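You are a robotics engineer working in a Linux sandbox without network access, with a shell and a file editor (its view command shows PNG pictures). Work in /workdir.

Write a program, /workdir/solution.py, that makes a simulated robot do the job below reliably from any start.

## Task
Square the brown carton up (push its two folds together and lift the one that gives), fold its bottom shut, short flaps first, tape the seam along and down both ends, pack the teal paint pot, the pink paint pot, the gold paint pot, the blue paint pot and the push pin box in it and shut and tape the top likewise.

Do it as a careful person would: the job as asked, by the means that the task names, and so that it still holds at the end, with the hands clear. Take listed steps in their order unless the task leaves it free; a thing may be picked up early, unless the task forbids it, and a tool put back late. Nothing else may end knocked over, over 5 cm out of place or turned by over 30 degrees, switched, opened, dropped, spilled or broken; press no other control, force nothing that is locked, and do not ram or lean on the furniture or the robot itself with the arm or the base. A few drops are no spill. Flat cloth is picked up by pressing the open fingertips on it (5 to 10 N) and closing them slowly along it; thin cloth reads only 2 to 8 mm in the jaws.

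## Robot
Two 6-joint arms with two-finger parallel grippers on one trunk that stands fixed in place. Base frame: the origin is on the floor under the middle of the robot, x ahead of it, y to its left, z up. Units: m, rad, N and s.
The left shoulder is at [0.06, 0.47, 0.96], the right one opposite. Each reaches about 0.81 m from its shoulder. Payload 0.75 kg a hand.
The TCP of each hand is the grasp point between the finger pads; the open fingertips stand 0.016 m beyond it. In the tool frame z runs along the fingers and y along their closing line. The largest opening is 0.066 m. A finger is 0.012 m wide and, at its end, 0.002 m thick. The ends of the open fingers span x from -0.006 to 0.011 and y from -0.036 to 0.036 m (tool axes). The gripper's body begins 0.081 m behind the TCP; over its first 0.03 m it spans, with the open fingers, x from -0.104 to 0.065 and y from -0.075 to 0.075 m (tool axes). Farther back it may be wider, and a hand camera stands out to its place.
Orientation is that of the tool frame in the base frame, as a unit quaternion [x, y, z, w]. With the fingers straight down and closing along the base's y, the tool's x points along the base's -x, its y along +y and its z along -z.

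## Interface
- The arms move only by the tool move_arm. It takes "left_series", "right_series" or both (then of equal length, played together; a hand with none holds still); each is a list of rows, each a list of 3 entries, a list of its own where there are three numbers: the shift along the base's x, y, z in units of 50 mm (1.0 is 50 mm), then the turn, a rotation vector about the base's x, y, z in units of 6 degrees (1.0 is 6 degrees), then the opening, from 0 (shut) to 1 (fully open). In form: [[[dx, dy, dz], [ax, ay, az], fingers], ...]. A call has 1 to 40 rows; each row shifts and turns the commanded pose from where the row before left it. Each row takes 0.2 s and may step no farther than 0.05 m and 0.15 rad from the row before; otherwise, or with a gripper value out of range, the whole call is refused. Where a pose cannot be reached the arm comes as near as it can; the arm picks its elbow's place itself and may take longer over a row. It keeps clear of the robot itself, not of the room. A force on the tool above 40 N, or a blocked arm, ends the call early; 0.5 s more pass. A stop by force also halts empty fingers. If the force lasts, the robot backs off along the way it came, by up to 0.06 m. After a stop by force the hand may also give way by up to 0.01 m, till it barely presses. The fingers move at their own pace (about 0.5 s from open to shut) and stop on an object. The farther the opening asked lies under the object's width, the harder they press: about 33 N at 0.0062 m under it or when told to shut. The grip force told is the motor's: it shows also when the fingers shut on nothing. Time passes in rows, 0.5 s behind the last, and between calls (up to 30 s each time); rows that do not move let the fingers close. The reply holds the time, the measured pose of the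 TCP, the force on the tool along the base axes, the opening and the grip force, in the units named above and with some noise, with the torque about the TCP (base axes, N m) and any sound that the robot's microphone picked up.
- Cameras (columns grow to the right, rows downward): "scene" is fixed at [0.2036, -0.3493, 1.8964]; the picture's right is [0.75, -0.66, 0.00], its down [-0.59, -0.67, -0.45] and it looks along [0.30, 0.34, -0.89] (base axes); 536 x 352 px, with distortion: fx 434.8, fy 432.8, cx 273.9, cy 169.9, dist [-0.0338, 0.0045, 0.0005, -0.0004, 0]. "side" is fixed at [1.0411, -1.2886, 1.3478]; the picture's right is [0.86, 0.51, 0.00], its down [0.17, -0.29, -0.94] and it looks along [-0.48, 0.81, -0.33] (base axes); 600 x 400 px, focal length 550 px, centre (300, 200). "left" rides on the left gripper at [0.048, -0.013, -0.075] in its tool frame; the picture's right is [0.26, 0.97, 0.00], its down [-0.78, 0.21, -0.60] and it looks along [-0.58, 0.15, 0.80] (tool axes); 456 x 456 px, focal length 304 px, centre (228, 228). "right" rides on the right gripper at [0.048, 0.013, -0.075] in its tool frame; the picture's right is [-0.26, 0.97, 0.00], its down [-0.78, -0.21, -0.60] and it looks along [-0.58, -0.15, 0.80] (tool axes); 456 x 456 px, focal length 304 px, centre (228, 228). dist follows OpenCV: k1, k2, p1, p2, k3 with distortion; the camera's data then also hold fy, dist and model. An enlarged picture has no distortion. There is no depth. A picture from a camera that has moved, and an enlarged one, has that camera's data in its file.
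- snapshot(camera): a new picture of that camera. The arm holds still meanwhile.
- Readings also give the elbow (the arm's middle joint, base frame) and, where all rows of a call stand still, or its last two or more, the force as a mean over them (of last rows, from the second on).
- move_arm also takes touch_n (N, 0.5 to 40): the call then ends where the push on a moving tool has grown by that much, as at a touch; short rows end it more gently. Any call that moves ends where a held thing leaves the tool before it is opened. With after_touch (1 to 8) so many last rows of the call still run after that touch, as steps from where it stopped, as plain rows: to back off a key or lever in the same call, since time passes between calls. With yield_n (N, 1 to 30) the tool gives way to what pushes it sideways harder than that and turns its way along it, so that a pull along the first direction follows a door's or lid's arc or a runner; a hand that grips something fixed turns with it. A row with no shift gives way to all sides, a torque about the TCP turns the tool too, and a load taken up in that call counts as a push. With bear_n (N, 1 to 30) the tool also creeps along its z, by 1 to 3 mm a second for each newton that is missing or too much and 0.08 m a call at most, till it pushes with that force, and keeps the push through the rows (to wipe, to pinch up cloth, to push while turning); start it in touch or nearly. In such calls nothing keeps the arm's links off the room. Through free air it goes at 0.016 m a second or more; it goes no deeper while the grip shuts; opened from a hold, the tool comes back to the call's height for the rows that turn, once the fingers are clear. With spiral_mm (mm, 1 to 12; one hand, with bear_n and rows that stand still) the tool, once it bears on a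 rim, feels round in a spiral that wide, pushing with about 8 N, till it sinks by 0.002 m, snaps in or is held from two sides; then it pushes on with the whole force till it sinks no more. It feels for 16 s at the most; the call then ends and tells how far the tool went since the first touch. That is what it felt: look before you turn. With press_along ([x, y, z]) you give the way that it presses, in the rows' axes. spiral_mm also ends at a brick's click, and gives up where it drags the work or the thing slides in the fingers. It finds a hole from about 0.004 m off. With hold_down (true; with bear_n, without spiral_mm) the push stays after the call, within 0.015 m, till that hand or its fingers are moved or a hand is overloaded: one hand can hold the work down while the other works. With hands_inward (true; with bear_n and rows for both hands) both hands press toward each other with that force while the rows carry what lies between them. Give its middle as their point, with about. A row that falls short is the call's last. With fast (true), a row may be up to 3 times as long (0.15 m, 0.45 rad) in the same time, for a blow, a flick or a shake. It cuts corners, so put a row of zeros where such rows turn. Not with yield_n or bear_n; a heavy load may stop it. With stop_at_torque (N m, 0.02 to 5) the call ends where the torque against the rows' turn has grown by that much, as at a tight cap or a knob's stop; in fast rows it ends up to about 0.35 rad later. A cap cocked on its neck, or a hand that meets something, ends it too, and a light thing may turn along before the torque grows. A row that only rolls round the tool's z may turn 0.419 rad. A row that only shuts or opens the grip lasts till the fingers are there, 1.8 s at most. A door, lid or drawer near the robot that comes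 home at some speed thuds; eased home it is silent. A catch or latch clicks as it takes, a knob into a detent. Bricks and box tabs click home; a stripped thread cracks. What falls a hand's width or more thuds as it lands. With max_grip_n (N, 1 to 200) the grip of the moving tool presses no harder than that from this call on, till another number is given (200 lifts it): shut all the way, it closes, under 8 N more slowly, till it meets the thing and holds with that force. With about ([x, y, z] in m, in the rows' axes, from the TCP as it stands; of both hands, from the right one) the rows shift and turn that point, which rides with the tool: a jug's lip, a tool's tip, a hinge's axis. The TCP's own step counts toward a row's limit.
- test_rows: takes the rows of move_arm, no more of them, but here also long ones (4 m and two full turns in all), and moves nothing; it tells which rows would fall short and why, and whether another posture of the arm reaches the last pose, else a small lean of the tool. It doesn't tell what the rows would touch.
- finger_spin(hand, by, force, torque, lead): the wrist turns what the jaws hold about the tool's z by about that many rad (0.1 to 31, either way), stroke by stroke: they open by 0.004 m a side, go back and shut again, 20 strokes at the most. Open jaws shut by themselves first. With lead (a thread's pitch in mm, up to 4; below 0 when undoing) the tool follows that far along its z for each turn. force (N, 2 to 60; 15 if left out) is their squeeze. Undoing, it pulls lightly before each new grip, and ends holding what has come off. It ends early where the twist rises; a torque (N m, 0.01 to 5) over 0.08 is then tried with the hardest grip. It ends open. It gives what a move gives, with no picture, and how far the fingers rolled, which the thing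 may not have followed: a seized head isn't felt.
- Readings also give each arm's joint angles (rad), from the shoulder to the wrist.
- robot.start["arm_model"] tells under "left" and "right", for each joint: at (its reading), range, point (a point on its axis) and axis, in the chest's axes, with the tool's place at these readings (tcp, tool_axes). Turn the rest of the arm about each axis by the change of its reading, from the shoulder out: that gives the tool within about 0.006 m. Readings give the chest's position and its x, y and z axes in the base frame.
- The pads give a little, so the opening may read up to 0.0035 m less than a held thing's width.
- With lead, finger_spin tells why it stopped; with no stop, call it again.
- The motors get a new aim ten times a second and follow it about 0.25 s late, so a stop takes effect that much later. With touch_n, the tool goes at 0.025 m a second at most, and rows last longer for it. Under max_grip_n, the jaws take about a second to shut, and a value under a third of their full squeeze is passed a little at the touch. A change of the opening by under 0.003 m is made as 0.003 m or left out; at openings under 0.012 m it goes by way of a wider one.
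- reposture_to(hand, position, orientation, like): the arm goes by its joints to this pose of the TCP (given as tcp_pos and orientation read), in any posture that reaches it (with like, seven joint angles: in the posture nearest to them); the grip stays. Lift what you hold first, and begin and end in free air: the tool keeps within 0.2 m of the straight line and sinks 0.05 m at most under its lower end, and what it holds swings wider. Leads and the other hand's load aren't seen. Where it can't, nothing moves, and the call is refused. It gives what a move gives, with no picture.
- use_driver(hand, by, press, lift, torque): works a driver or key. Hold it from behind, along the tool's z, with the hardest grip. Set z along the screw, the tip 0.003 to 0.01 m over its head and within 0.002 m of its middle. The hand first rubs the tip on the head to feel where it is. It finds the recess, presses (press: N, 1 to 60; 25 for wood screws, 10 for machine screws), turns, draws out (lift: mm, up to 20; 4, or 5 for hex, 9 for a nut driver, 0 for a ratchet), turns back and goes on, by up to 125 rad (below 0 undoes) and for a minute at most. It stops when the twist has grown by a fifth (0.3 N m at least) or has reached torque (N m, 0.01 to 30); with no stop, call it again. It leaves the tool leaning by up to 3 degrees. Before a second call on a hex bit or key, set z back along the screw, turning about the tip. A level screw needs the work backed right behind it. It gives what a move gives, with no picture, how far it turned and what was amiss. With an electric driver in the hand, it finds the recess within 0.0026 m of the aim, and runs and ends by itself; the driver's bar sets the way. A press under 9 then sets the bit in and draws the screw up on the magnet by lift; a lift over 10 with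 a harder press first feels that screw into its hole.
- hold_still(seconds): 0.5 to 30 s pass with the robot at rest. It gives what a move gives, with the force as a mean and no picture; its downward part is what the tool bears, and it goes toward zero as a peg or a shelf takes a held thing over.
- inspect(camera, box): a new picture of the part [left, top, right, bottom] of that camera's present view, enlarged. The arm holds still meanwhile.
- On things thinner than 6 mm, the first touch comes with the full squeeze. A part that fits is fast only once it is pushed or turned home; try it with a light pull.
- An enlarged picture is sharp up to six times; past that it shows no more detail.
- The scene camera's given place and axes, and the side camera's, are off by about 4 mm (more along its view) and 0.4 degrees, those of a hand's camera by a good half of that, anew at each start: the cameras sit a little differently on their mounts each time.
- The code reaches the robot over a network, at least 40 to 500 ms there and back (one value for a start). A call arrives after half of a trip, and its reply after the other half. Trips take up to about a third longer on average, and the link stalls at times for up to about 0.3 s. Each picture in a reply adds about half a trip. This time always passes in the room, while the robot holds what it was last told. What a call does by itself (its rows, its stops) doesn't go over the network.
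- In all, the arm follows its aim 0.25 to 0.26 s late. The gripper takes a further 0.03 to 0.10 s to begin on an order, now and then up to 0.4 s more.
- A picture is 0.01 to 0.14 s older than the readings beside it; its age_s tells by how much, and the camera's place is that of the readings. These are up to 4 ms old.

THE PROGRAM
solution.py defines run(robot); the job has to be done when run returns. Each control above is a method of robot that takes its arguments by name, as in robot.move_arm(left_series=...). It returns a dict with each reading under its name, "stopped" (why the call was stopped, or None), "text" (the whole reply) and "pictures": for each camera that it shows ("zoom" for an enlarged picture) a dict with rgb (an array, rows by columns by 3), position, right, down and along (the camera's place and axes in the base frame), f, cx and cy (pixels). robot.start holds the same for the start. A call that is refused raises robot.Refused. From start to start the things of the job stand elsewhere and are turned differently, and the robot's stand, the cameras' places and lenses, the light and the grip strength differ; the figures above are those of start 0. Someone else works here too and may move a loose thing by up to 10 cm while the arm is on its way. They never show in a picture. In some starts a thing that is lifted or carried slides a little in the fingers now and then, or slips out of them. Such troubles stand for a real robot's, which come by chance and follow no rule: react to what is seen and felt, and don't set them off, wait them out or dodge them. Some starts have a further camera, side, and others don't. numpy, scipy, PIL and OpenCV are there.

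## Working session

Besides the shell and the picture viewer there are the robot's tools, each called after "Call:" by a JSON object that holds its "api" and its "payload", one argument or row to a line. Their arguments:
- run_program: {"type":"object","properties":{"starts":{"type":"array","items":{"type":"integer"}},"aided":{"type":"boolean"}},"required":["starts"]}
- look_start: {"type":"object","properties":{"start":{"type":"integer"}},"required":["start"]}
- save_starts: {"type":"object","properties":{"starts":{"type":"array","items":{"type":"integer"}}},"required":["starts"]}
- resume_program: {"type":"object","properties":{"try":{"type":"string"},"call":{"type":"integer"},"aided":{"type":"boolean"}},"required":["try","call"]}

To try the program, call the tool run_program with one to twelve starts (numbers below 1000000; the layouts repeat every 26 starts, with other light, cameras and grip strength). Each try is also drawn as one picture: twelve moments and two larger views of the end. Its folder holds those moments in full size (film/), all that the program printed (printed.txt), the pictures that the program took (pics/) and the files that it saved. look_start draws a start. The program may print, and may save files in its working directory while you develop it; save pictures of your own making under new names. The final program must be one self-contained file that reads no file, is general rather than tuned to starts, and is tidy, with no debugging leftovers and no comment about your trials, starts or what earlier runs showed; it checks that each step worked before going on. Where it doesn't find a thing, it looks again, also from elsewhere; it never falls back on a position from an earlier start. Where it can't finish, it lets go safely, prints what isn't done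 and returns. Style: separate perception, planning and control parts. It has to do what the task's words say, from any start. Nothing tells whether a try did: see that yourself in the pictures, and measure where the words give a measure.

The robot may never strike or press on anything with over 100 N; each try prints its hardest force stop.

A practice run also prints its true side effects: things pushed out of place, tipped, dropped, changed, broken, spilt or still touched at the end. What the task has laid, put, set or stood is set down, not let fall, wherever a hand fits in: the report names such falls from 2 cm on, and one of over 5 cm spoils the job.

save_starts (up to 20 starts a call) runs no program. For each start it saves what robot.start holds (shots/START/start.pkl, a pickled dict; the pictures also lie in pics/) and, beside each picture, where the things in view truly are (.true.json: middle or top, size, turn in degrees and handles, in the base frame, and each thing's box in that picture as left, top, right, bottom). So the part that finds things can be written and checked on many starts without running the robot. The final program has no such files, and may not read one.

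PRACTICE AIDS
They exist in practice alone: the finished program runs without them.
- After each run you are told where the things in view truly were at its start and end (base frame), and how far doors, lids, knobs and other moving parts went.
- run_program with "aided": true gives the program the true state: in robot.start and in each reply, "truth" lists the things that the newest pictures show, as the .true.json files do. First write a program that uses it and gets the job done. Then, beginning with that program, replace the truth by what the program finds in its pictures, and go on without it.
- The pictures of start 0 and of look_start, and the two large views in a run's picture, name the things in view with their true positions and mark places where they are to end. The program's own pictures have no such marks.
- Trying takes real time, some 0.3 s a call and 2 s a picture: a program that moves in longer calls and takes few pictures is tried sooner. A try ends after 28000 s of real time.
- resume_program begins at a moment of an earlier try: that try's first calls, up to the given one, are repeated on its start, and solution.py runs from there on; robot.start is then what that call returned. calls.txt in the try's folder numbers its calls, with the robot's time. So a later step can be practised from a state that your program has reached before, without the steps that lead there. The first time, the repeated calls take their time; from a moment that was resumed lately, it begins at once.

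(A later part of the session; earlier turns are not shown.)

```bash
cd /workdir; cat src/c_vision.py src/d_finding.py
```

```text
# ======================================================================================
# Perception: pictures, and fitting models to their edges
# ======================================================================================

TABLE_RGB = vec(0.505, 0.563, 0.636)
DARK = 0.13                         # darker pixels tell nothing
COLOURS = {  # hue, how far it may stray, least and most saturation, least brightness
    "card": (33, 14, 0.24, 0.85, 0.10), "tape": (29, 12, 0.53, 1.0, 0.15), "red": (2, 12, 0.40, 1.0, 0.18),
    "hub": (3, 12, 0.42, 1.0, 0.18), "teal": (183, 16, 0.45, 1.0, 0.25), "pink": (330, 20, 0.33, 1.0, 0.30),
    "gold": (47, 13, 0.50, 1.0, 0.35), "blue": (214, 14, 0.47, 1.0, 0.25), "purple": (275, 38, 0.14, 1.0, 0.12),
    "table": (213, 25, 0.11, 0.42, 0.15), "print": (35, 30, 0.0, 0.9, 0.15), "paper": (0, 200, -1, 0.11, 0.3)}


def likeness(rgb, colour):
    """How much pixels (RGB, 0 to 1) look like a named colour, from 0 to 1."""
    hue, stray, palest, deepest, darkest = COLOURS[colour]
    hsv = cv2.cvtColor(np.float32(rgb).reshape(-1, 1, 3), cv2.COLOR_RGB2HSV).reshape(rgb.shape)
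    off = np.abs((hsv[..., 0] - hue + 180) % 360 - 180)
    margins = ((stray - off) / 6, (hsv[..., 1] - palest) / 0.08, (deepest - hsv[..., 1]) / 0.08 + (deepest == 1),
               (hsv[..., 2] - darkest) / 0.05)
    like = np.clip(np.minimum.reduce(margins) + 0.5, 0, 1)
    return np.maximum(like, likeness(rgb, "paper")) if colour == "print" else like


class View:
    """A picture with its camera (x right, y down, z ahead), and the balls of the robot that hide parts of it."""

    def __init__(self, picture, pose, hiding=(np.zeros((0, 3)), np.zeros(0)), gain=1.0):
        self.rgb = cv2.GaussianBlur(np.float32(picture["rgb"] / 255 * gain), (0, 0), 0.8)
        self.pose, self.hiding = pose, hiding
        self.focal, self.centre = picture["f"], vec(picture["cx"], picture["cy"]) - 0.5
        self.size = vec(*self.rgb.shape[1::-1])

    def project(self, points, pose=None):
        """Pixel places and depths."""
        local = (pose or self.pose).inverse()(points)
        return self.centre + self.focal * local[..., :2] / np.maximum(local[..., 2:], 1e-4), local[..., 2]

    def rays(self, pixels, pose=None):
        flat = (np.asarray(pixels, float) - self.centre) / self.focal
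        return np.concatenate([flat, np.ones_like(flat[..., :1])], -1) @ (pose or self.pose).R.T

    def at_height(self, pixels, z):
        rays = self.rays(pixels)
        return self.pose.p + rays * (z - self.pose.p[2]) / rays[..., 2:]

    def colours_at(self, pixels):
        grid = np.float32(pixels).reshape(-1, pixels.shape[-2], 2)
        return cv2.remap(self.rgb, grid, None, cv2.INTER_LINEAR).reshape(pixels.shape[:-1] + (3,))

    def shows(self, points, pose=None, border=3):
        """Which points lie in the picture and are not hidden by the robot."""
        pixels, depth = self.project(points, pose)
        seen = (depth > 0.02) & np.all((pixels > border) & (pixels < self.size - 1 - border), -1)
        way, balls = self.rays(pixels) * depth[..., None], self.hiding[0] - self.pose.p
        length = np.linalg.norm(way, axis=-1, keepdims=True)
        along = (way / length) @ balls.T
        aside = (balls ** 2).sum(-1) - along ** 2
        return seen & ~np.any((along > 0) & (along < length) & (aside < self.hiding[1] ** 2), -1)


def prism_edges(corners):
    """The edges of a prism of half height 1 over a polygon: their ends and the normals of the faces beside them."""
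    following = np.roll(corners, -1, 0)
    sides = np.c_[following[:, 1] - corners[:, 1], corners[:, 0] - following[:, 0], np.zeros(len(corners))]
    edges = []
    for a, b, side, before in zip(corners, following, sides, np.roll(sides, 1, 0)):
        edges += [((*a, z), (*b, z), side, UP * z) for z in (-1, 1)] + [((*a, -1), (*a, 1), side, before)]
    return np.array(edges, float).transpose(1, 0, 2)


CUBOID_EDGES = prism_edges(np.array([(1, 1), (-1, 1), (-1, -1), (1, -1)]))
DRUM_EDGES = prism_edges(np.array([(math.cos(a), math.sin(a)) for a in np.arange(32) * np.pi / 16]))


class Outline:
    """Points on the visible outlines of coloured boxes, each with the way out of its box in the picture."""

    def __init__(self, view, camera, boxes, spacing=9.0):
        found = [self.of_box(view, camera, box, spacing) + (i,) for i, box in enumerate(boxes.list) if box.colour]
        local, along = (np.vstack([f[k] for f in found]) for k in (0, 1))
        index = np.concatenate([np.full(len(f[0]), f[2]) for f in found])
        points = np.einsum("nij,nj->ni", boxes.R[index], local) + boxes.p[index]
        outward = np.cross(along, points - camera.p)
        outward *= np.sign(np.einsum("ni,ni->n", outward, points - boxes.p[index]))[:, None]
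        normal = (outward @ camera.R)[:, :2]
        normal /= np.linalg.norm(normal, axis=1, keepdims=True) + 1e-12
        pixels, depth = view.project(points, camera)
        hidden = boxes.pierced(camera.p, points)
        hidden[np.arange(len(index)), index] = np.inf
        keep = view.shows(points, camera) & ((1 - hidden.min(1)) * depth < 0.001)
        beyond = boxes.pierced(camera.p, camera.p + view.rays(pixels + 2.5 * normal, camera) * depth[:, None])
        behind, step = beyond.argmin(1), (beyond.min(1) - 1) * depth
        colours = np.array([box.colour or "" for box in boxes.list])
        inner = np.isfinite(step) & (colours[behind] == colours[index])
        faces = np.einsum("bij,bj->bi", boxes.R, np.eye(3)[boxes.half.argmin(1)])
        flush = np.abs(np.einsum("ni,ni->n", faces[behind], faces[index])) > 0.9
        keep &= ~(inner & flush & (step < 0.012))
        keep &= view.colours_at(pixels + 3 * normal).max(-1) > DARK
        self.local, self.index, self.normal, self.inner = local[keep], index[keep], normal[keep], inner[keep]
        self.pixels, self.depth, self.colour = pixels[keep], depth[keep], colours[index[keep]]

    @staticmethod
    def of_box(view, camera, box, spacing):
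        a, b, one, other = DRUM_EDGES if box.drum else CUBOID_EDGES
        eye = box.pose.inverse()(camera.p) / box.half
        rim = (((eye - a) * one).sum(1) > 0) != (((eye - a) * other).sum(1) > 0)
        a, b = a[rim] * box.half, b[rim] * box.half
        step = max(spacing * np.linalg.norm(box.pose.p - camera.p) / view.focal, 0.003)
        counts = np.maximum(np.round(np.linalg.norm(b - a, axis=1) / step).astype(int), int(box.drum))
        edge = np.repeat(np.arange(len(a)), counts)
        share = (np.arange(len(edge)) - np.repeat(np.cumsum(counts) - counts, counts) + 0.5) / counts[edge]
        return a[edge] + (b - a)[edge] * share[:, None], (b - a)[edge] @ box.pose.R.T

    def points(self, boxes):
        return np.einsum("nij,nj->ni", boxes.R[self.index], self.local) + boxes.p[self.index]

    def search(self, view, reach):
        """The likeliest edge within `reach` pixels of each point: how far outward it lies, and how clear it is."""
        offsets = np.arange(-math.ceil(reach.max()) - 4, math.ceil(reach.max()) + 5)
        along = self.normal[:, ::-1] * (-1, 1)
        line = self.pixels[:, None] + offsets[:, None] * self.normal[:, None]
        profile = sum(view.colours_at(line + k * along[:, None]) for k in (-2, 0, 2)) / 3
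        like = np.zeros(profile.shape[:2])
        for colour in set(self.colour):
            like[self.colour == colour] = likeness(profile[self.colour == colour], colour)
        change = np.linalg.norm(profile[:, 2:] - profile[:, :-2], axis=-1)[:, 2:-2]
        inside, outside = like[:, :-6], like[:, 6:]
        brightness = profile.max(-1)
        fits = np.where(self.inner[:, None], inside * outside, inside * (1 - outside) * (brightness[:, 6:] > DARK))
        clear = fits * np.minimum(change / (0.25 * brightness[:, 3:-3] + 0.02), 1 + change)
        offsets = offsets[3:-3]
        inside_picture = np.all((line[:, 3:-3] > 3) & (line[:, 3:-3] < view.size - 4), -1)
        peak = (change[:, 1:-1] >= change[:, :-2]) & (change[:, 1:-1] > change[:, 2:]) & inside_picture[:, 1:-1]
        near = np.exp(-(offsets[1:-1] / reach[:, None]) ** 2) * (np.abs(offsets[1:-1]) <= reach[:, None])
        score = peak * clear[:, 1:-1] * near
        rows, best = np.arange(len(score)), score.argmax(1) + 1
        low, top, high = (change[rows, best + k] for k in (-1, 0, 1))
        shift = np.clip(0.5 * (high - low) / (2 * top - low - high + 1e-9), -0.5, 0.5)
        return offsets[best] + shift, np.minimum(clear[rows, best], 1) * (score.max(1) > 0.05)


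class Fit:
    """The numbers of a model that make its outline lie on the edges in some views.

    `model(x)` gives the boxes and the pose of each view's camera; `spread` tells how far each number may be off.
    """

    def __init__(self, views, model, guess, spread, rounds=7):
        guess, spread = np.array(guess, float), np.array(spread, float)
        self.x, doubt = guess.copy(), np.diag(spread ** 2)
        for _ in range(rounds):
            slopes, offsets, clear, widths, grain, inner = self.measure(views, model, spread, doubt)
            self.seen = len(offsets)
            step = np.zeros(len(guess))
            for narrowing in (1.0, 0.6, 0.35, 0.2, 0.12, 0.0):
                scale = np.maximum(widths * narrowing, 0.8 * grain)
                weight = clear * np.where(inner, 0.3, 1) / (1 + ((offsets - slopes @ step) / scale) ** 2) ** 2 / scale ** 2
                self.knowledge = slopes.T @ (slopes * weight[:, None]) / 6
                step = np.linalg.solve(self.knowledge + np.diag(spread ** -2.0),
                                       slopes.T @ (weight * offsets) / 6 + (guess - self.x) / spread ** 2)
            self.x += step
            self.doubt = np.linalg.inv(self.knowledge + np.diag(spread ** -2.0))
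            doubt = doubt * 0.3 + self.doubt
        close = (np.abs(offsets - slopes @ step) < 2 * grain) & (clear > 0.15)
        self.matched = int(close.sum())
        self.share = float(close[~inner].sum() / max((~inner).sum(), 1))

    def measure(self, views, model, spread, doubt):
        boxes, cameras = model(self.x)
        nudged = [model(self.x + nudge) for nudge in np.diag(spread * 1e-3)]
        columns = [(np.zeros((0, len(spread))), *np.zeros((4, 0)), np.zeros(0, bool))]
        for k, view in enumerate(views):
            outline = Outline(view, cameras[k], boxes)
            if not len(outline.index):
                continue
            moved = np.array([view.project(outline.points(b), c[k])[0] - outline.pixels for b, c in nudged])
            slopes = np.einsum("pni,ni->np", moved, outline.normal) / (spread * 1e-3)
            grain = np.clip(0.001 * view.focal / outline.depth, 1, 8)
            widths = np.clip(np.sqrt(np.einsum("np,pq,nq->n", slopes, doubt, slopes)), 1.5 * grain, 35)
            columns.append((slopes, *outline.search(view, 2 * widths + 1), widths, grain, outline.inner))
        return (np.concatenate(column) for column in zip(*columns))


# ======================================================================================
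# Perception: finding and measuring things
# ======================================================================================

def level_grid(low, high, z, cell):
    x, y = np.meshgrid(*(np.arange(a, b + cell / 2, cell) for a, b in zip(low, high)), indexing="ij")
    return np.stack([x, y, np.full_like(x, z)], -1)


def white_balance(view):
    """The gains that give the table top its true colour in a camera's pictures, if this one shows enough of it."""
    points = level_grid((0.3, -0.5), (0.7, 0.5), USUAL_TABLE, 0.01)
    rgb = view.colours_at(view.project(points)[0])
    hue, saturation, brightness = np.moveaxis(cv2.cvtColor(rgb, cv2.COLOR_RGB2HSV), -1, 0)
    bluish = view.shows(points) & (np.abs(hue - 210) < 40) & (saturation > 0.04) & (saturation < 0.55) & (brightness > 0.25)
    return TABLE_RGB / np.median(rgb[bluish], 0) if bluish.sum() > 60 else None


def best_match(view, thing, middle, reach, angles):
    """The thing, slid to within reach (x, y) of a middle and turned by one of the angles, that best matches a picture.

    Also gives how well the poorest of its colours matches, from 0 to 1.
    """
    thing = thing.slid(*(middle - thing.pose.p[:2]), 0)
    boxes = Boxes(thing.boxes())
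    z = np.mean([box.pose.p[2] + np.abs(box.pose.R[2]) @ box.half / 2 for box in boxes.list if box.colour])
    size = (np.linalg.norm(boxes.p - thing.pose.p, axis=1) + np.linalg.norm(boxes.half, axis=1)).max()
    cell = max(0.003, size / 45)
    edge = cell * math.ceil(size / cell + 6)
    patch, field = (level_grid(middle - half, middle + half, z, cell) for half in (edge, edge + reach))
    rgb = view.colours_at(view.project(field)[0])
    likes = {colour: likeness(rgb, colour) for colour in {box.colour for box in boxes.list} - {None}}
    trials = []
    for angle in angles:
        boxes = Boxes(thing.slid(0, 0, angle).boxes())
        hits = boxes.pierced(view.pose.p, patch)
        anything = np.isfinite(hits.min(-1))
        matches = []
        for colour, like in likes.items():
            inside = anything & np.array([box.colour == colour for box in boxes.list])[hits.argmin(-1)]
            rim = (cv2.dilate(np.uint8(inside), np.ones((9, 9), np.uint8)) > 0) & ~anything
            stencil = np.float32(inside / max(inside.sum(), 1) - rim / max(rim.sum(), 1))
            matches.append(cv2.matchTemplate(like, stencil, cv2.TM_CCORR))
        total = sum(matches)
        at = np.unravel_index(total.argmax(), total.shape)
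        trials.append((total[at], thing.slid(*(cell * vec(*at) - reach), angle), min(float(match[at]) for match in matches)))
    return max(trials, key=lambda trial: trial[0])[1:]


def locate(view, thing, middle, reach, angles):
    """Like best_match; the search is repeated close by, as a thing's look depends on its place."""
    thing, _ = best_match(view, thing, vec(*middle), vec(*reach), angles)
    thing, _ = best_match(view, thing, thing.pose.p[:2], vec(0.06, 0.06), vec(*angles) - angles[len(angles) // 2])
    return best_match(view, thing, thing.pose.p[:2], vec(0.02, 0.02), (0, -0.04, 0.04)[:len(angles)])


def measure(views, thing, around, pose_spread, corner=0.0, flaps=None):
    """Fits a thing to pictures. The spreads tell how far its pose (six numbers), corner and flaps may be off.

    Gives the thing and its Fit. The boxes `around` may hide parts of it.
    """
    flaps = flaps or {}
    spread = np.r_[pose_spread, corner, list(flaps.values())]
    free = spread > 0
    plain = [Box(box.name, box.pose, box.half, None, box.drum) for box in around]

    def varied(x):
        change = np.zeros(len(spread))
        change[free] = x
        if not free[6:].any():
            return thing.changed(thing.pose.moved(change[:6]))
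        return thing.changed(thing.pose.moved(change[:6]), thing.corner + change[6],
                             {flap: thing.flaps[flap] + by for flap, by in zip(flaps, change[7:])})

    fit = Fit(views, lambda x: (Boxes(varied(x).boxes() + plain), [view.pose for view in views]), np.zeros(free.sum()), spread[free])
    return varied(fit.x), fit


def bare_table(view, spots):
    """Which of some spots have table top all round them."""
    points = spots[:, None] + level_grid((-0.04, -0.04), (0.04, 0.04), 0, 0.01).reshape(-1, 3)
    like = likeness(view.colours_at(view.project(points)[0]), "table")
    return (like * view.shows(points)).mean(1) > 0.75


def calibrate(carton, table, scene, shots):
    """Fits the flat carton, the table's height and the errors of the scene camera and of both arms to pictures.

    Each shot is a hand's view with that hand, its joint readings and the camera's pose in the tool frame.
    """
    front = carton.wall_frame("front")

    def parts(x):
        return flat_carton(*x[:4]), x[3], x[4:10], {"left": Linkage("left", x[10:25]), "right": Linkage("right", x[25:40])}

    def model(x):
        flat, _, scene_error, linkages = parts(x)
        cameras = [linkages[hand].pose(q) @ mount.moved(linkages[hand].camera_error) for _, hand, q, mount in shots]
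        return Boxes(flat.boxes()), [scene.pose.moved(scene_error)] + cameras

    fit = Fit([scene] + [shot[0] for shot in shots], model, np.r_[front.p[:2], front.yaw, table, np.zeros(36)],
              np.r_[0.012, 0.012, 0.03, 0.01, [0.004] * 3, [0.007] * 3, Linkage.DOUBT, Linkage.DOUBT], rounds=11)
    return parts(fit.x), fit
```

```bash
cd /workdir; cat src/e_planning.py src/h_worker.py
```

```text
# ======================================================================================
# Planning: where an arm may go
# ======================================================================================

def between(start, end, step=0.02, step_angle=0.1):
    """Poses on the straight way from one pose (left out) to another."""
    gap = start.gap_to(end)
    count = max(1, math.ceil(max(np.linalg.norm(gap[:3]) / step, np.linalg.norm(gap[3:]) / step_angle) - 1e-6))
    return [start.moved(gap * (i + 1) / count) for i in range(count)]


def through(poses, step=0.02, step_angle=0.1):
    """Poses on the straight ways through a row of poses."""
    return [poses[0]] + [p for a, b in zip(poses, poses[1:]) for p in between(a, b, step, step_angle)]


def ball_gap(one, other):
    """The least distance between two sets of balls (middles, radii); the middles may have leading axes."""
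    squares = ((one[0] ** 2).sum(-1)[..., :, None] + (other[0] ** 2).sum(-1)[..., None, :]
               - 2 * one[0] @ np.swapaxes(other[0], -1, -2))
    return (np.sqrt(np.maximum(squares, 0)) - one[1][:, None] - other[1]).min((-1, -2))


class World:
    """What is known of the table and the things on it."""

    def __init__(self):
        self.table, self.things = USUAL_TABLE, {}

    def __getitem__(self, name):
        return self.things[name]

    def put(self, thing):
        self.things[thing.name] = thing
        return thing

    def boxes(self, *without):
        table = Box.between("table", Pose(), (0.1, -1, self.table - 0.2), (1.2, 1, self.table))
        return [DECK, table] + [box for name, thing in self.things.items() if name not in without
                                for box in thing.boxes() if box.name not in without]


class Room:
    """What one arm, with its opening and its load, has to keep clear of.

    The fingers and the load may meet the boxes whose names are in `touching`.
    """

    def __init__(self, linkage, opening, boxes, other_arm=None, load=NO_LOAD, touching=()):
        self.linkage, self.opening, self.load, self.other_arm = linkage, opening, load, other_arm
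        self.boxes = Boxes(boxes)
        self.touched = np.array([box.name in touching for box in self.boxes.list], bool)

    def carrying(self, load):
        room = copy.copy(self)
        room.load = load
        return room

    def balls(self, q):
        return self.linkage.balls(q, self.opening, self.load)

    def clearance(self, q):
        """The least gap at each set of joint readings."""
        middles, radii = self.balls(q)
        gaps = self.boxes.distance(middles) - radii[:, None]
        gaps[..., :FINGER_BALLS + len(self.load), self.touched] = np.inf
        least = gaps.min((-1, -2))
        hand, upper = FINGER_BALLS + len(self.load) + len(PALM_BALLS), len(UPPER_ARM_BALLS)
        least = np.minimum(least, ball_gap((middles[..., :hand, :], radii[:hand]), (middles[..., -upper:, :], radii[-upper:])))
        if self.other_arm is not None:
            least = np.minimum(least, ball_gap((middles, radii), self.other_arm) - 0.005)
        return least


class Route:
    """A search for a clear way between two sets of joint angles."""

    WEIGHT = vec(1.0, 1.0, 0.8, 0.45, 0.45, 0.3)

    def __init__(self, room, start, goal, margin=0.035):
        self.room, self.start, self.goal, self.margin = room, start, goal, margin
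        self.ends = [(q, float(room.clearance(q)) - 0.002) for q in (start, goal)]
        self.random = np.random.default_rng(0)

    @staticmethod
    def span(a, b):
        return np.linalg.norm((a - b) * Route.WEIGHT, axis=-1)

    def is_clear(self, a, b):
        """Near the two ends less than the full margin will do, as they may lie close to things."""
        q = np.linspace(a, b, int(self.span(a, b) / 0.035) + 2)
        needed = np.minimum.reduce([np.full(len(q), self.margin)] + [gap + 0.06 * self.span(q, end) for end, gap in self.ends])
        return all(np.all(self.room.clearance(q[k::3]) >= needed[k::3]) for k in range(min(3, len(q))))

    def find(self):
        if self.is_clear(self.start, self.goal):
            return [self.start, self.goal]
        trees = [[(self.start, None)], [(self.goal, None)]]
        low = np.maximum(np.minimum(self.start, self.goal) - 0.7, SAFE_LOW)
        high = np.minimum(np.maximum(self.start, self.goal) + 0.7, SAFE_HIGH)
        for attempt in range(1500):
            growing, waiting = trees[attempt % 2], trees[1 - attempt % 2]
            if not self.grow(growing, self.random.uniform(low, high), self.random.uniform(0.08, 0.5)):
                continue
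            if self.grow(waiting, growing[-1][0], np.inf):
                return self.shortened(self.branch(trees[0])[::-1] + self.branch(trees[1])[1:])
        raise Trouble("no clear way for the arm")

    def grow(self, tree, toward, longest):
        spans = self.span(np.array([q for q, _ in tree]), toward)
        near = int(spans.argmin())
        q = tree[near][0] + (toward - tree[near][0]) * min(1, longest / max(spans[near], 1e-9))
        clear = self.is_clear(tree[near][0], q)
        if clear:
            tree.append((q, near))
        return clear

    @staticmethod
    def branch(tree):
        out, at = [], len(tree) - 1
        while at is not None:
            out.append(tree[at][0])
            at = tree[at][1]
        return out

    def shortened(self, way):
        for _ in range(2):
            way = [way[0]] + [q for a, b in zip(way, way[1:]) for q in np.linspace(a, b, 4)[1:]]
            short, at = [way[0]], 0
            while at < len(way) - 1:
                at = next((k for k in range(len(way) - 1, at + 1, -1) if self.is_clear(way[at], way[k])), at + 1)
                short.append(way[at])
            way = short[::-1]
        return way


AS_GIVEN = (Pose(),)
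EITHER_ROLL = (Pose(-EX * 0.003), Pose(EX * 0.003, turn_about(2, np.pi)))    # the fingertips lie a little off the TCP


def ranked_ways(room, ways, start, least, rolls, count):
    """Of some ways (cost, poses), those that the arm can follow with most room at least cost: (score, poses), best first.

    Each is tried with each roll of the tool; one that begins near the joint readings `start` is preferred.
    """
    ranked = []
    for (cost, poses), roll in itertools.product(sorted(ways, key=lambda way: way[0]), rolls):
        bar = ranked[-1][0] if len(ranked) == count else -np.inf
        if 2 - cost <= bar:
            break
        way = [pose @ roll for pose in poses]
        q = room.linkage.track(way)
        if q is not None:
            q = room.linkage.track(through(way, 0.025, 0.2))
        if q is None:
            continue
        score = min(joint_margin(q).min() / 0.25, 1) - cost - 0.15 * min(Route.span(start, q[0]), 1)
        gap = room.clearance(q).min() if score + 1 > bar else -np.inf
        if gap >= least:
            ranked = sorted(ranked + [(score + min(gap / 0.02, 1), way)], key=lambda entry: -entry[0])[:count]
    return ranked


def best_way(room, ways, start, least=0.003, rolls=EITHER_ROLL):
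    return next((way for _, way in ranked_ways(room, ways, start, least, rolls, 1)), None)


def best_pair(rooms, ways, starts, least=0.003, rolls=EITHER_ROLL):
    """Like best_way, for two arms that follow their ways together and have to keep apart."""
    options = [[(score, way, room.balls(room.linkage.joints(way))) for score, way in ranked_ways(room, own, start, least, rolls, 24)]
               for room, own, start in zip(rooms, ways, starts)]
    best, top = None, -np.inf
    for one, other in itertools.product(*options):
        gap = ball_gap(one[2], other[2]).min() if one[0] + other[0] + 1 > top else -np.inf
        if gap > 0.012 and one[0] + other[0] + min(gap / 0.03, 1) > top:
            best, top = (one[1], other[1]), one[0] + other[0] + min(gap / 0.03, 1)
    return best


def filling(boxes):
    """Balls (x, y, z, radius) that fill boxes."""
    balls = []
    for box in boxes:
        radius = np.clip(box.half.min(), 0.008, 0.014)
        inset = np.maximum(box.half - radius, 0)
        points = np.array(list(itertools.product(*(np.linspace(-h, h, math.ceil(h / radius * 0.9) + 1) for h in inset))))
        if box.drum:
            points[:, :2] /= np.maximum(np.linalg.norm(points[:, :2], axis=1, keepdims=True) / inset[0], 1)
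        balls += [(*point, radius) for point in box.pose(points)]
    return np.array(balls)


def viewpoints(room, mount, point, distance, count, lean=0.55, axis=-UP, seed=0):
    """Joint readings, drawn at random, at which a hand's camera has a point well in view."""
    random = np.random.default_rng(seed)
    poses = []
    for _ in range(count):
        aside = random.normal(size=3)
        along = unit(axis + (aside - axis * (aside @ axis)) * lean)
        camera = Pose(point - along * distance * random.uniform(0.88, 1.12), tool_axes(along, random.normal(size=3)) @ turn((-0.33, 0, 0)))
        poses.append(camera @ mount.inverse())
    q = room.linkage.joints(poses)
    q = q[joint_margin(q) > 0.08]
    return q[room.clearance(q) > 0.04] if len(q) else q


def spread_out(q, count, start):
    """So many of the joint readings, as unlike each other as can be, in a short order from the start."""
    chosen = [q[np.abs(q[:, 3]).argmax()]]
    while len(chosen) < count:
        chosen.append(q[np.min([np.linalg.norm((q - c) * (2, 1, 1, 1, 1, 0.4), axis=1) for c in chosen], 0).argmax()])
    return min(itertools.permutations(chosen), key=lambda order: np.abs(np.diff([start, *order], axis=0)).max(1).sum())


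# ======================================================================================
# Control: getting about, and keeping track of things
# ======================================================================================

TURNS = {CARTON: degrees(-60, 61, 5), GUN: degrees(-180, 180, 10), LEAFLET: degrees(-12, 13, 3), PINS: degrees(-90, 90, 12)}
TABLE_MIDDLE, TABLE_REACH = (0.53, 0.0), (0.31, 0.68)


class Worker:
    """Moves the arms clear of what is known, and keeps that knowledge up to date."""

    def __init__(self, robot):
        self.rig, self.world = Rig(robot), World()
        self.left, self.right = self.arms = self.rig.left, self.rig.right

    def room(self, arm, opening=None, touching=(), without=(), alone=False):
        return Room(arm.linkage, max(arm.opening, arm.width) if opening is None else opening, self.world.boxes(*without),
                    None if alone else self.rig.other(arm).balls, arm.load, touching)

    def plan(self, arm, ways, opening=None, touching=(), without=(), least=0.003, rolls=EITHER_ROLL):
        """The best of some ways for an arm, whatever the other arm does meanwhile."""
        way = best_way(self.room(arm, opening, touching, without, alone=True), ways, arm.goal, least, rolls)
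        if way is None:
            raise Trouble(f"the {arm.hand} hand has no way to go")
        return way

    def plan_both(self, ways, opening, touching=(), without=(), rolls=EITHER_ROLL):
        """The best ways for the two arms to follow together; `ways(hand)` gives those to choose from."""
        pair = best_pair([self.room(arm, opening, touching, without, alone=True) for arm in self.arms],
                         [ways(hand) for hand in HANDS], [arm.goal for arm in self.arms], rolls=rolls)
        if pair is None:
            raise Trouble("the two hands have no ways to go together")
        return dict(zip(self.arms, pair))

    def travel(self, arm, goal, opening=None):
        """Takes an arm through free air to joint readings or to a pose."""
        goal = arm.linkage.joints([goal])[0] if isinstance(goal, Pose) else goal
        if opening is not None:
            arm.opening = opening
        way = Route(self.room(arm), arm.goal, goal).find()
        track = [a + (b - a) * (1 - math.cos(t)) / 2 for a, b in zip(way, way[1:])
                 for t in np.linspace(0, np.pi, int(np.abs((b - a) * (1.3, 1.3, 1.3, 1, 1, 0.8)).max() / 0.08) + 4)[1:]]
        arm.bias = np.zeros(6)
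        self.rig.play({arm: track})

    def park(self, *arms):
        for arm in arms or self.arms:
            goal = arm.linkage.joints([Pose((0.3, math.copysign(0.62, SHOULDER[arm.hand][1]), 1.05), tool_axes(-UP, EY))])[0]
            if np.abs(goal - arm.goal).max() > 0.05:
                self.travel(arm, goal)

    def glance(self, arm, point, distance=0.3, lean=0.4, axis=-UP, seed=0):
        """A view of a point from the nearest fit place of a hand's camera, or None."""
        q = viewpoints(self.room(arm), arm.mount, point, distance, 300, lean, axis, seed)
        if not len(q):
            return None
        self.travel(arm, q[Route.span(q, arm.goal).argmin()])
        return self.rig.hand_view(arm)

    def spot(self, view, name, middle=TABLE_MIDDLE, reach=TABLE_REACH):
        """Looks for a thing, lying as it was delivered, in a view. Gives whether it was found."""
        thing, match = locate(view, as_delivered(name, self.world.table), middle, reach, TURNS.get(name, (0,)))
        if match > (0.5 if name in (CARTON, LEAFLET) + POTS else 0.35):
            thing, fit = measure([view], thing, self.world.boxes(name), thing.spread(0.008, 0.08))
            if fit.share > 0.45 or name == LEAFLET:
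                self.world.put(thing)
                return True
        return False

    def search(self, name):
        """Finds a thing with the scene camera, or else with the hands' cameras from above several parts of the table."""
        if self.spot(self.rig.scene_view(), name):
            return
        side = self.world[name].pose.p[1] if name in self.world.things else -1 if name in (GUN,) + POTS[2:] else 1
        places = [vec(x, y, self.world.table) for x in (0.42, 0.62) for y in (-0.45, -0.18, 0.18, 0.45)]
        for place in sorted(places, key=lambda p: abs(p[1] - np.clip(side, -0.45, 0.45))):
            arm = self.left if place[1] > 0 else self.right
            view = self.glance(arm, place, 0.42, 0.25)
            if view is not None and self.spot(view, name, place[:2], (0.25, 0.25)):
                return
        raise Trouble(f"the {name} cannot be found")

    def survey(self):
        """Finds the carton, learns the arms' and cameras' errors on it, then finds everything else."""
        self.spot(self.rig.scene_view(), LEAFLET, (0.68, 0), (0.14, 0.3))
        self.rig.anchor()
        self.park()
        self.rig.gains.clear()
        for attempt in range(3):
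            self.search(CARTON)
            if self.learn_errors(attempt):
                break
        else:
            raise Trouble("the cameras do not agree on the carton's place")
        view = self.rig.scene_view()
        self.spot(view, LEAFLET, (0.68, 0), (0.14, 0.3))
        for name in [name for name in ITEMS + (GUN,) if not self.spot(view, name)]:
            self.search(name)

    def learn_errors(self, seed):
        carton, shots = self.world[CARTON], []
        for arm in self.arms:
            room = self.room(arm, alone=True)
            places = viewpoints(room, arm.mount, carton.pose.p, 0.375, 600, seed=seed)
            places = places[room.balls(places)[0][..., 2].min(1) > self.world.table + 0.11]
            for q in spread_out(places, 5, arm.goal):
                self.travel(arm, q)
                shots.append((self.rig.hand_view(arm), arm.hand, arm.q, arm.mount))
            self.park(arm)
        (carton, table, scene_error, linkages), fit = calibrate(carton, self.world.table, self.rig.scene_view(carton.pose.p, 0.3), shots)
        print(f"calibrated: {fit.share:.0%} of {fit.seen} edge points agree")
        if fit.share < 0.75:
            return False
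        self.world.table, self.rig.scene_error = table, scene_error
        self.world.put(carton)
        for arm in self.arms:
            arm.linkage = linkages[arm.hand]
        return True

    def look_again(self, name, *arms, corner=0.0, flaps=None, or_else=()):
        """Measures a thing anew with some hands' cameras from where they are, and finds it again if it has gone.

        `corner` and `flaps` tell how far these may have changed on the carton; `or_else` are other states it may be in.
        """
        guesses, views = [self.world[name], *or_else], [self.rig.hand_view(arm) for arm in arms]
        place = guesses[0].pose.p
        if name == CARTON or not arms:
            views.append(self.rig.scene_view(place, 0.3))
        for attempt in range(3):
            if attempt == 2:
                self.park()
                views = [self.rig.scene_view(place, 0.4)]
            if attempt:
                turns = degrees(-40, 41, 10) if name not in POTS else (0,)
                guesses = [max((locate(view, guess, place[:2], (0.14, 0.14), turns) for view in views), key=lambda found: found[1])[0]
                           for guess in guesses]
            fits = [measure(views, guess, self.world.boxes(name), guess.spread(0.008, 0.08), corner, flaps) for guess in guesses]
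            thing, fit = max(fits, key=lambda found: found[1].share)
            if fit.share > (0.7 if name == CARTON else 0.5) and fit.seen > 15:
                return self.world.put(thing)
        if name == CARTON:
            raise Trouble("the carton is not as it should be")
        self.search(name)
        return self.world[name]

    def approach(self, name, plan, opening, **loose):
        """Brings hands to the beginnings of their ways to a thing, and gives the rest of these ways.

        `plan()` gives a way for each arm from what is known; it is asked again after a look from close by.
        """
        ways = plan()
        for _ in range(5):
            for arm, way in ways.items():
                self.travel(arm, way[0], opening)
            self.look_again(name, *ways, **loose)
            ways = plan()
            if all(Route.span(arm.goal, arm.linkage.joints(way[:1])[0]) < 0.12 for arm, way in ways.items()):
                self.rig.follow({arm: way[:1] for arm, way in ways.items()})
                self.rig.settle(*ways)
                return {arm: way[1:] for arm, way in ways.items()}
        raise Trouble(f"the {name} does not keep its place")
```

```bash
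cd /workdir; cat src/i_items.py src/j_job.py dev/harness.py; cat dev/t6.py; cat tools/b.sh tools/l.sh tools/dry2.py
```

```text
# ======================================================================================
# Control: handling the pots and the pin box
# ======================================================================================

ITEM_GRIP = 25


class Handler(Worker):
    """Takes, carries and sets down the things that are to be packed."""

    def persist(self, what, done, attempt, tries=3):
        """Makes attempts at a step until it is done."""
        for _ in range(tries):
            if done():
                return
            try:
                attempt()
            except Trouble as trouble:
                print(f"trouble with {what}: {trouble}")
                self.back_off()
        if not done():
            raise Trouble(f"{what} did not work")

    def back_off(self):
        """Lets go, and takes the hands up and away."""
        self.rig.press({arm: NO_PUSH for arm in self.arms})
        self.rig.grip({arm: min(arm.width + 0.012, FULL_OPENING) for arm in self.arms})
        for arm in self.arms:
            arm.unload()
        self.park()

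    def arm_for(self, name):
        return self.left if self.world[name].pose.p[1] > -0.03 else self.right

    def take(self, arm, name, grip):
        """Goes from above a thing to the pose `grip` and shuts the fingers on it."""
        self.rig.follow({arm: [grip]}, 0.012)
        self.rig.settle(arm)
        self.rig.grip({arm: 0}, ITEM_GRIP)
        hold = arm.pose.inverse() @ self.world[name].pose
        hold.p[1] = 0
        arm.load = filling(Thing(name, hold).boxes())
        self.check_hold(arm, name)
        return hold

    @staticmethod
    def check_hold(arm, name):
        if not 0.042 < arm.width < 0.056:
            raise Trouble(f"the {name} is not in the {arm.hand} hand")

    def shift_item(self, name, keep_clear):
        """Carries a thing, just clear of the table, to the nearest free spot outside some boxes."""
        arm, view = self.arm_for(name), self.rig.scene_view()

        def plan():
            thing, others = self.world[name], self.world.boxes(name)[2:]
            spots = free_spots(thing, arm.hand, others, keep_clear)
            spots = spots[bare_table(view, spots) | (np.linalg.norm(spots - thing.pose.p, axis=1) < 0.06)]
            room = self.room(arm, FULL_OPENING, ["table"], [name], alone=True)
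            for lean in degrees(0, 61, 12):
                down = best_way(room.carrying(NO_LOAD), grasp_ways(thing, lean), arm.goal)
                if down:
                    load = filling(thing.changed(down[-1].inverse() @ thing.pose).boxes())
                    away = best_way(room.carrying(load), shifting_ways(thing, down[-1], spots, others), arm.goal, rolls=AS_GIVEN)
                    if away:
                        return {arm: down + away}
            raise Trouble(f"the {name} cannot be moved")

        grip, lifted, over, end, clear = self.approach(name, plan, FULL_OPENING)[arm]
        hold = self.take(arm, name, grip)
        self.rig.follow({arm: [lifted, over, end]})
        self.world.put(Thing(name, Pose.on_level(*(arm.pose @ hold).p[:2], self.world.table, (arm.pose @ hold).yaw)))
        self.rig.grip({arm: FULL_OPENING})
        arm.unload()
        self.rig.follow({arm: [clear]})
        self.look_again(name, arm)

    def clear_space(self, keep_clear):
        """Sets aside all things that stand within some boxes."""
        def outside(name):
            return Boxes(keep_clear).distance(self.world[name].pose.p + UP * 0.02).min() > 0.03

        for name in sorted(ITEMS, key=lambda name: -abs(self.world[name].pose.p[1])):
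            self.persist(f"setting the {name} aside", lambda: outside(name), lambda: self.shift_item(name, keep_clear), 4)


# ======================================================================================
# Control: the steps of the job
# ======================================================================================

ALL_FLAPS = {(wall, end): 0.06 for wall in WALLS for end in (BOTTOM, TOP)}


class Job(Handler):

    @property
    def carton(self):
        return self.world[CARTON]

    def make_room(self):
        start = self.carton.wall_frame("front")
        gap = start.gap_to(flat_carton(*FLAT_PLACE, self.world.table).wall_frame("front"))
        swept = [cuboid((-0.105, -0.01, -0.124), (0.255, 0.1, 0.124), frame=start.moved(gap * share)) for share in (0.1, 0.4, 0.7, 1)]
        self.clear_space(WORK_SPACE + swept)

    def lay_straight(self):
        """Slides the flat carton to where both hands get at its folds."""
        goal = flat_carton(*FLAT_PLACE, self.world.table)

        def done():
            gap = self.carton.pose.gap_to(goal.pose)
            return np.linalg.norm(gap[:2]) < 0.02 and abs(gap[5]) < rad(4)

        def slide():
            ways = self.approach(CARTON, lambda: self.plan_both(
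                lambda hand: sliding_ways(self.carton, goal, hand), 0, ["table"], [CARTON]), 0)
            self.rig.follow({arm: way[:1] for arm, way in ways.items()})
            self.rig.press({arm: -UP * 6 for arm in ways})
            self.rig.follow({arm: way[1:-1] for arm, way in ways.items()}, 0.008)
            self.rig.press({arm: NO_PUSH for arm in ways})
            self.rig.follow({arm: way[-1:] for arm, way in ways.items()})
            self.world.put(goal)
            self.look_again(CARTON, *self.arms)

        self.persist("laying the carton straight", done, slide)

    def open_out(self):
        """Pushes the two folds together and lifts the one that gives."""
        slants = itertools.cycle(np.radians((39, 34, 42)))

        def squeeze():
            self.lay_straight()
            slant = next(slants)
            ways = self.approach(CARTON, lambda: self.plan_both(
                lambda hand: [(0, fold_way(self.carton, hand, slant))], FOLD_OPENING, ["table"], [CARTON], EITHER_ROLL[:1]), FOLD_OPENING)
            flat, across = self.carton, self.carton.wall_frame("front").R[:, 0]
            self.rig.follow({arm: way[:1] for arm, way in ways.items()}, 0.012)
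            self.rig.follow({arm: way[1:2] for arm, way in ways.items()}, 0.004, pushes={arm: -UP * 2 for arm in ways})
            self.rig.press({self.left: -UP * 7})
            went = level(self.rig.bear({self.right: -across * 5 - UP * 2})[self.right])
            self.rig.press({self.left: across * 9 - UP * 7, self.right: -across * 9 - UP})
            print("z", mm([arm.pose.p[2] for arm in ways]), mm([arm.target.p[2] for arm in ways]), mm(went))
            ways[self.right] = [pose.shifted(went) for pose in ways[self.right]]
            for reached, corner in enumerate(SQUARING[1:], 2):
                force = np.interp(corner, (rad(16), rad(42)), (15, 3))
                self.rig.follow({arm: [way[reached]] for arm, way in ways.items()}, 0.005,
                                pushes={self.left: across * force - UP * 7, self.right: -across * force})
                span = np.linalg.norm(self.right.pose.p - self.left.pose.p) - np.linalg.norm(self.right.target.p - self.left.target.p)
                print("span", dg(corner), mm(span), TRUE.get("brown carton left wall",{}).get("now"))
                if rad(20) < corner < rad(50) and not -0.016 < span < 0.007:
                    break
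            self.rig.wait(2)
            self.rig.follow({arm: way[reached:0:-1][:5] for arm, way in ways.items()}, pushes={arm: NO_PUSH for arm in ways})
            self.rig.follow({self.left: [self.left.target.shifted(UP * 0.03 - across * 0.03)],
                             self.right: [self.right.target.shifted(UP * 0.01 + across * 0.05)]})
            self.world.put(flat.changed(corner=rad(32)))
            self.look_again(CARTON, *self.arms, corner=0.15, or_else=[flat])

        self.persist("opening the carton out", lambda: self.carton.corner > rad(22), squeeze, 5)

    def stand_up(self):
        """Lifts the carton by its upper bottom flap and stands it on its open top."""
        def lift():
            self.park(self.left)
            pinch, lifted, over, landing, end, clear = self.approach(CARTON, lambda: {
                self.right: self.plan(self.right, raising_ways(self.carton), RAISE_OPENING, without=[CARTON])}, RAISE_OPENING)[self.right]
            lying = self.carton
            self.rig.follow({self.right: [pinch]})
            self.right.opening = 0
            self.rig.follow({self.right: [pinch, lifted]}, 0.03)
            self.rig.wait(3)
            self.rig.follow({self.right: [over]})
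            self.rig.follow({self.right: [landing, end]}, 0.006)
            self.rig.grip({self.right: PINCH_OPENING})
            self.rig.follow({self.right: [clear]})
            self.world.put(standing_carton(*STAND_PLACE, self.world.table, HUNG_CORNER))
            self.look_again(CARTON, self.right, corner=0.2, flaps=ALL_FLAPS, or_else=[lying])

        self.persist("standing the carton up", lambda: self.carton.pose.R[2, 2] > 0.9, lift)

    def steer(self, walls, place, bends=()):
        """Takes the carton by two opposite upright flaps, bends it to some corner angles and carries it to a place."""
        def plan():
            cartons = carried(self.carton, place, bends)
            return self.plan_both(lambda hand: steering_ways(cartons, wall_for(cartons[-1], walls, hand)), PINCH_OPENING, without=[CARTON])

        ways = self.approach(CARTON, plan, PINCH_OPENING, corner=0.05, flaps=ALL_FLAPS)
        self.rig.follow({arm: way[:1] for arm, way in ways.items()})
        self.rig.grip({arm: 0 for arm in ways})
        self.rig.follow({arm: way[1:-1] for arm, way in ways.items()}, 0.012, 0.06)
        self.rig.grip({arm: PINCH_OPENING for arm in ways})
        self.rig.follow({arm: way[-1:] for arm, way in ways.items()})
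        self.world.put(carried(self.carton, place, bends)[-1])
        self.look_again(CARTON, *self.arms, corner=0.12, flaps=ALL_FLAPS)

    def fold_pair(self, walls, farthest):
        """Pushes two opposite upper flaps together, inward or outward as far as an angle, and lets them spring back."""
        end, side = self.carton.upper_end, np.sign(farthest)
        flaps = {arm: (wall_for(self.carton, walls, arm.hand), end) for arm in self.arms}
        moving = list(flaps.values()) + [(wall, end) for wall in SHORT_WALLS if side > 0]
        first = side * (min(side * self.carton.flaps[flap] for flap in flaps.values()) - rad(22))
        angles = np.linspace(first, farthest, int(abs(farthest - first) / 0.21) + 2)
        ways = self.approach(CARTON, lambda: self.plan_both(
            lambda hand: folding_ways(self.carton, wall_for(self.carton, walls, hand), angles), 0, walls, moving),
            0, corner=0.03, flaps={flap: 0.1 for flap in moving})
        pushes = {arm: folding_pushes(self.carton, flap[0], angles) for arm, flap in flaps.items()}
        self.rig.follow({arm: way[:1] for arm, way in ways.items()}, 0.012)
        for i in range(1, len(angles)):
            lag = self.rig.drive({arm: way[i] for arm, way in ways.items()}, {arm: pushes[arm][i] for arm in ways}, 11)
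            print(dg(angles[i]), mm(lag), [round(np.linalg.norm(a.push), 1) for a in ways], angles_(), TRUE.get("brown carton", {}).get("centre"))
            if lag > 0.02:
                raise Trouble("the flaps jam")
        side_(self, self.carton.pose.p + UP * .05, .2)
        self.rig.press({arm: NO_PUSH for arm in ways})
        back = {arm: way[::-1][:len(way) * 2 // 3] for arm, way in ways.items()}
        self.rig.follow({arm: way + [way[-1].shifted(UP * 0.07)] for arm, way in back.items()})
        self.world.put(self.carton.changed(flaps={flap: sprung_back(farthest) for flap in flaps.values()}))
        self.look_again(CARTON, *self.arms, corner=0.03, flaps={flap: 0.25 for flap in moving})


# ---------------------------------------------------------------- development harness
import builtins, glob, io, pickle, time, traceback
np.set_printoptions(precision=3, suppress=True, linewidth=200)
CALLS = [0]; TRUE = {}; REC = []; JOB = [None]
def print(*a):
    with open('log.txt', 'a') as f: builtins.print(f'#{CALLS[0]}', *a, file=f)
def mm(v): return ' '.join(f'{x*1e3:.1f}' for x in np.ravel(v))
def dg(v): return ' '.join(f'{math.degrees(x):.1f}' for x in np.ravel(v))
def angles():
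    t = TRUE.get('brown carton inside', {})
    return 'TRUE ' + ' '.join(n.split()[2][0] + n.split()[3][0].upper() + f"={t['now']:.0f}" for n, t in sorted(TRUE.items()) if 'now' in t and t['fresh'] and abs(t['now']) > 1 and 'back wall' not in n)
class Spy:
    def __init__(s, r): s._r = r; s.start = r.start; s.Refused = r.Refused
    def __getattr__(s, n):
        f = getattr(s._r, n)
        def g(**kw):
            CALLS[0] += 1; r = f(**kw)
            if 'truth' in r:
                for t in TRUE.values(): t['fresh'] = False
                TRUE.update({t['name']: {**t, 'fresh': True} for t in r['truth']})
            ex = [l for l in r['text'].split('\n') if l.startswith('heard')]
            if ex or r.get('stopped'): print('   ', n, ex, r.get('stopped'))
            if n == 'move_arm' and JOB[0]:
                for a in JOB[0].arms:
                    if a.hand + '_series' in kw:
                        a.read(r); REC.append((CALLS[0], a.hand, a.goal, a.q, a.nominal.joints([a.aim])[0], a.heading, a.push, a.force, r[a.hand + '_wrist_torque'], len(kw[a.hand + '_series'])))
                        if VERBOSE[0]:
                            g = a.target.gap_to(a.pose)
                            print('     ', a.hand[0], 'p', ' '.join(f'{x*1e3:.0f}' for x in a.pose.p), '| off', mm(g[:3]), '|', dg(g[3:]), '| push', a.push.round(0), 'F', a.force.round(0), 'w', mm(a.width))
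                if VERBOSE[0] > 1: print('     ', angles())
            return r
        return g
VERBOSE = [0]
class P(pickle.Pickler):
    def persistent_id(s, o):
        if isinstance(o, Spy): return 'robot'
        if isinstance(o, type) and globals().get(o.__name__) is o: return o.__name__
class U(pickle.Unpickler):
    def persistent_load(s, i): return s.robot if i == 'robot' else globals()[i]
def checkpoint(job, tag):
    with open(f'cp_{tag}_{CALLS[0]}.pkl', 'wb') as f: P(f).dump((job, TRUE))
    print('== checkpoint', tag, '|', angles())
def restore(robot, run, tag):
    f = sorted(glob.glob(f'/workdir/runs/{run}*/cp_{tag}_*.pkl'))[0]
    u = U(open(f, 'rb')); u.robot = robot; job, t = u.load(); TRUE.update(t); CALLS[0] = int(f.split('_')[-1][:-4]); return job
TNAME = {GUN: 'red tape gun', CARTON: 'brown carton', LEAFLET: 'carton leaflet'}
def compare(thing):
    t = TRUE.get(TNAME.get(thing.name, thing.name))
    if thing.name == CARTON:
        fl = ' '.join(w[0] + 'TB'[e > 0] + f'={math.degrees(a):.0f}' for (w, e), a in sorted(thing.flaps.items()) if abs(a) > .02)
        f = thing.wall_frame('front')
        return f'EST corner {dg(thing.corner)} {fl} front {mm(f.p)} yaw {dg(f.yaw)} | {angles()} front {t and (t["centre"], t["yaw"], t["tilt"])}'
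    return f'EST {thing.name} {mm(thing.pose.p)} yaw {dg(thing.pose.yaw)} TRUE {t and (t["centre"], t["yaw"], t["tilt"], t["fresh"])}'
_measure = measure
def measure(views, thing, *a, **k):
    out, fit = _measure(views, thing, *a, **k)
    print('   measure', f'share {fit.share:.2f} of {fit.seen}', compare(out))
    if DRAW[0]:
        for i, v in enumerate(views):
            im = np.clip(v.rgb[..., ::-1] * 300, 0, 255).astype('uint8').copy()
            o = Outline(v, v.pose, Boxes(out.boxes() + [Box(b.name, b.pose, b.half, None, b.drum) for b in a[0]]))
            if len(o.index):
                for p, inner, d, c in zip(o.pixels, o.inner, *o.search(v, np.full(len(o.index), 4.))):
                    cv2.circle(im, tuple(int(round(x * 8)) for x in p), 10, ((255, 128, 0) if inner else (0, 255, 0)) if abs(d) < 2 and c > .15 else (0, 0, 255), -1, cv2.LINE_AA, 3)
            cv2.imwrite(f'fit_{CALLS[0]:03d}_{thing.name[:4]}{i}.png', im)
    return out, fit
DRAW = [1]
def side(job, point, radius, cam='side'):
    P0 = job.rig.pics.get(cam)
    if P0 is None: return
    v = View(P0, camera_pose(P0)); px, d = v.project(vec(*point)); k = radius * v.focal / d
    job.rig.robot.inspect(camera=cam, box=[int(x) for x in (*np.clip(px - k, 0, v.size - 20), *np.clip(px + k, 20, v.size))])
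def run(robot):
    robot = Spy(robot); t0 = time.process_time()
    if RESUME: job = restore(robot, *RESUME)
    else:
        job = Job(robot); job.rig.pics = {k: v for k, v in robot.start['pictures'].items() if k in ('side', 'scene')}
    JOB[0] = job
    try: trial(job)
    except Exception: print(traceback.format_exc())
    print('end, cpu', round(time.process_time() - t0, 1), angles()); pickle.dump(REC, open('rec.pkl', 'wb'))
angles_ = angles
side_ = side
RESUME=('086_start4','square')
def trial(job):
    DRAW[0]=1
    job.fold_pair(SHORT_WALLS,rad(142)); checkpoint(job,'short')
    job.steer(LONG_WALLS,WORK_PLACE); checkpoint(job,'steered')
    job.fold_pair(LONG_WALLS,rad(90)); checkpoint(job,'long')
#!/bin/bash
# build a development version: b.sh trialfile
cd /workdir; cat src/*.py dev/harness.py dev/$1.py > solution.py; python3 -m py_compile solution.py && python3 -m pyflakes solution.py 2>/dev/null | grep -v redefinition; true
#!/bin/bash
# l.sh [run] : log of a run (default: newest)
d=$(ls -d /workdir/runs/${1:-}* | tail -1); echo $d; cut -c1-${2:-230} $d/log.txt
"""kinematic dry run: dry2.py 'layouts' step step ..."""
exec(open('/workdir/tools/dv.py').read())
import traceback
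START=pickle.load(open('/workdir/shots/20/start.pkl','rb'))
class Fake:
    start=START; Refused=KeyError
STAT={}
def play(self,tracks,pushes=None,**o):
    job=JOB[0]; STAT['calls']=STAT.get('calls',0)+1; STAT['rows']=STAT.get('rows',0)+len(next(iter(tracks.values())))
    Q={a:np.array(tracks[a]) if a in tracks else a.goal[None] for a in job.arms}
    for arm,t in tracks.items():
        t=np.array(t); arm.goal=arm.q=t[-1]; arm.push=(pushes or {}).get(arm,arm.push)
        STAT['m'+arm.hand[0]]=min(STAT.get('m'+arm.hand[0],9),joint_margin(t).min())
        arm.width=arm.opening if arm.opening>0 else WIDTH(arm)
        B=job.world.boxes(); m,r=arm.linkage.balls(t,arm.width,arm.load); d=(Boxes(B).distance(m)-r[:,None]).min(0)
        nf=FINGER_BALLS+len(arm.load)
        for k,b in enumerate(B):
            n=b.name if b.name in job.world.things or b.name in('deck','table') else 'carton'
            own=n=='table' or n=='carton' or (n!='deck' and np.linalg.norm(job.world[n].pose.p-job.world[n].pose.p*0-arm.pose.p)<(.2 if n==GUN else .09)) or n==HELD.get(arm)
            if n=='carton' and not CARTON_TOO[0]: continue
            g=d[nf:,k].min() if own else d[:,k].min(); key=arm.hand[0]+':'+n[:4]
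            if g<.012: STAT[key]=min(STAT.get(key,9),g)
    g=ball_gap(*(a.linkage.balls(Q[a],a.width,a.load) for a in job.arms)).min()
    if g<.02: STAT['arms']=min(STAT.get('arms',9),g)
HELD={}; CARTON_TOO=[False]
def WIDTH(arm):
    job=JOB[0]
    if arm in HELD and len(arm.load): return .022 if HELD[arm]==GUN else .05
    for n in ITEMS:
        if np.linalg.norm(job.world[n].pose.p+UP*.03-arm.pose.p)<.02: HELD[arm]=n; return .05
    if np.linalg.norm(job.world[GUN].pose((-.046,-.018,-.014))-arm.pose.p)<.03: HELD[arm]=GUN; return .022
    return .003
Rig.play=play; Rig.wait=lambda s,t:None; Rig.anchor=lambda s:None
Rig.hand_view=lambda s,a:None; Rig.scene_view=lambda s,*a:None
bare_table=lambda v,s:np.ones(len(s),bool)
Worker.look_again=lambda s,name,*a,**k:s.world[name]
JOB=[None]
if os.path.exists('tools/dry_extra.py'): exec(open('tools/dry_extra.py').read())
def dry(s,steps):
    job=JOB[0]=Job(Fake()); job.world=layout(s); job.park(); out=f'{s:2d}'
    for st in steps:
        STAT.clear(); t0=time.time(); quiet=st.startswith('_'); st=st.lstrip('_')
        try: eval('job.'+st+('' if '(' in st else '()'),{**globals(),'job':job})
        except Trouble as e: out+=f' | {st} TROUBLE {e}'; break
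        if not quiet: out+=f' | {st[:9]} {time.time()-t0:.0f}s '+' '.join(f'{k} {v:.2f}' if k in('ml','mr') else f'{k} {v}' if k in ('calls','rows') else f'{k} {v*1e3:.0f}' for k,v in STAT.items() if k!='rows')
    print(out); return job
if __name__=='__main__':
    for s in (LAYOUTS if sys.argv[1]=='all' else eval(sys.argv[1]+',')): dry(s,sys.argv[2:])
```

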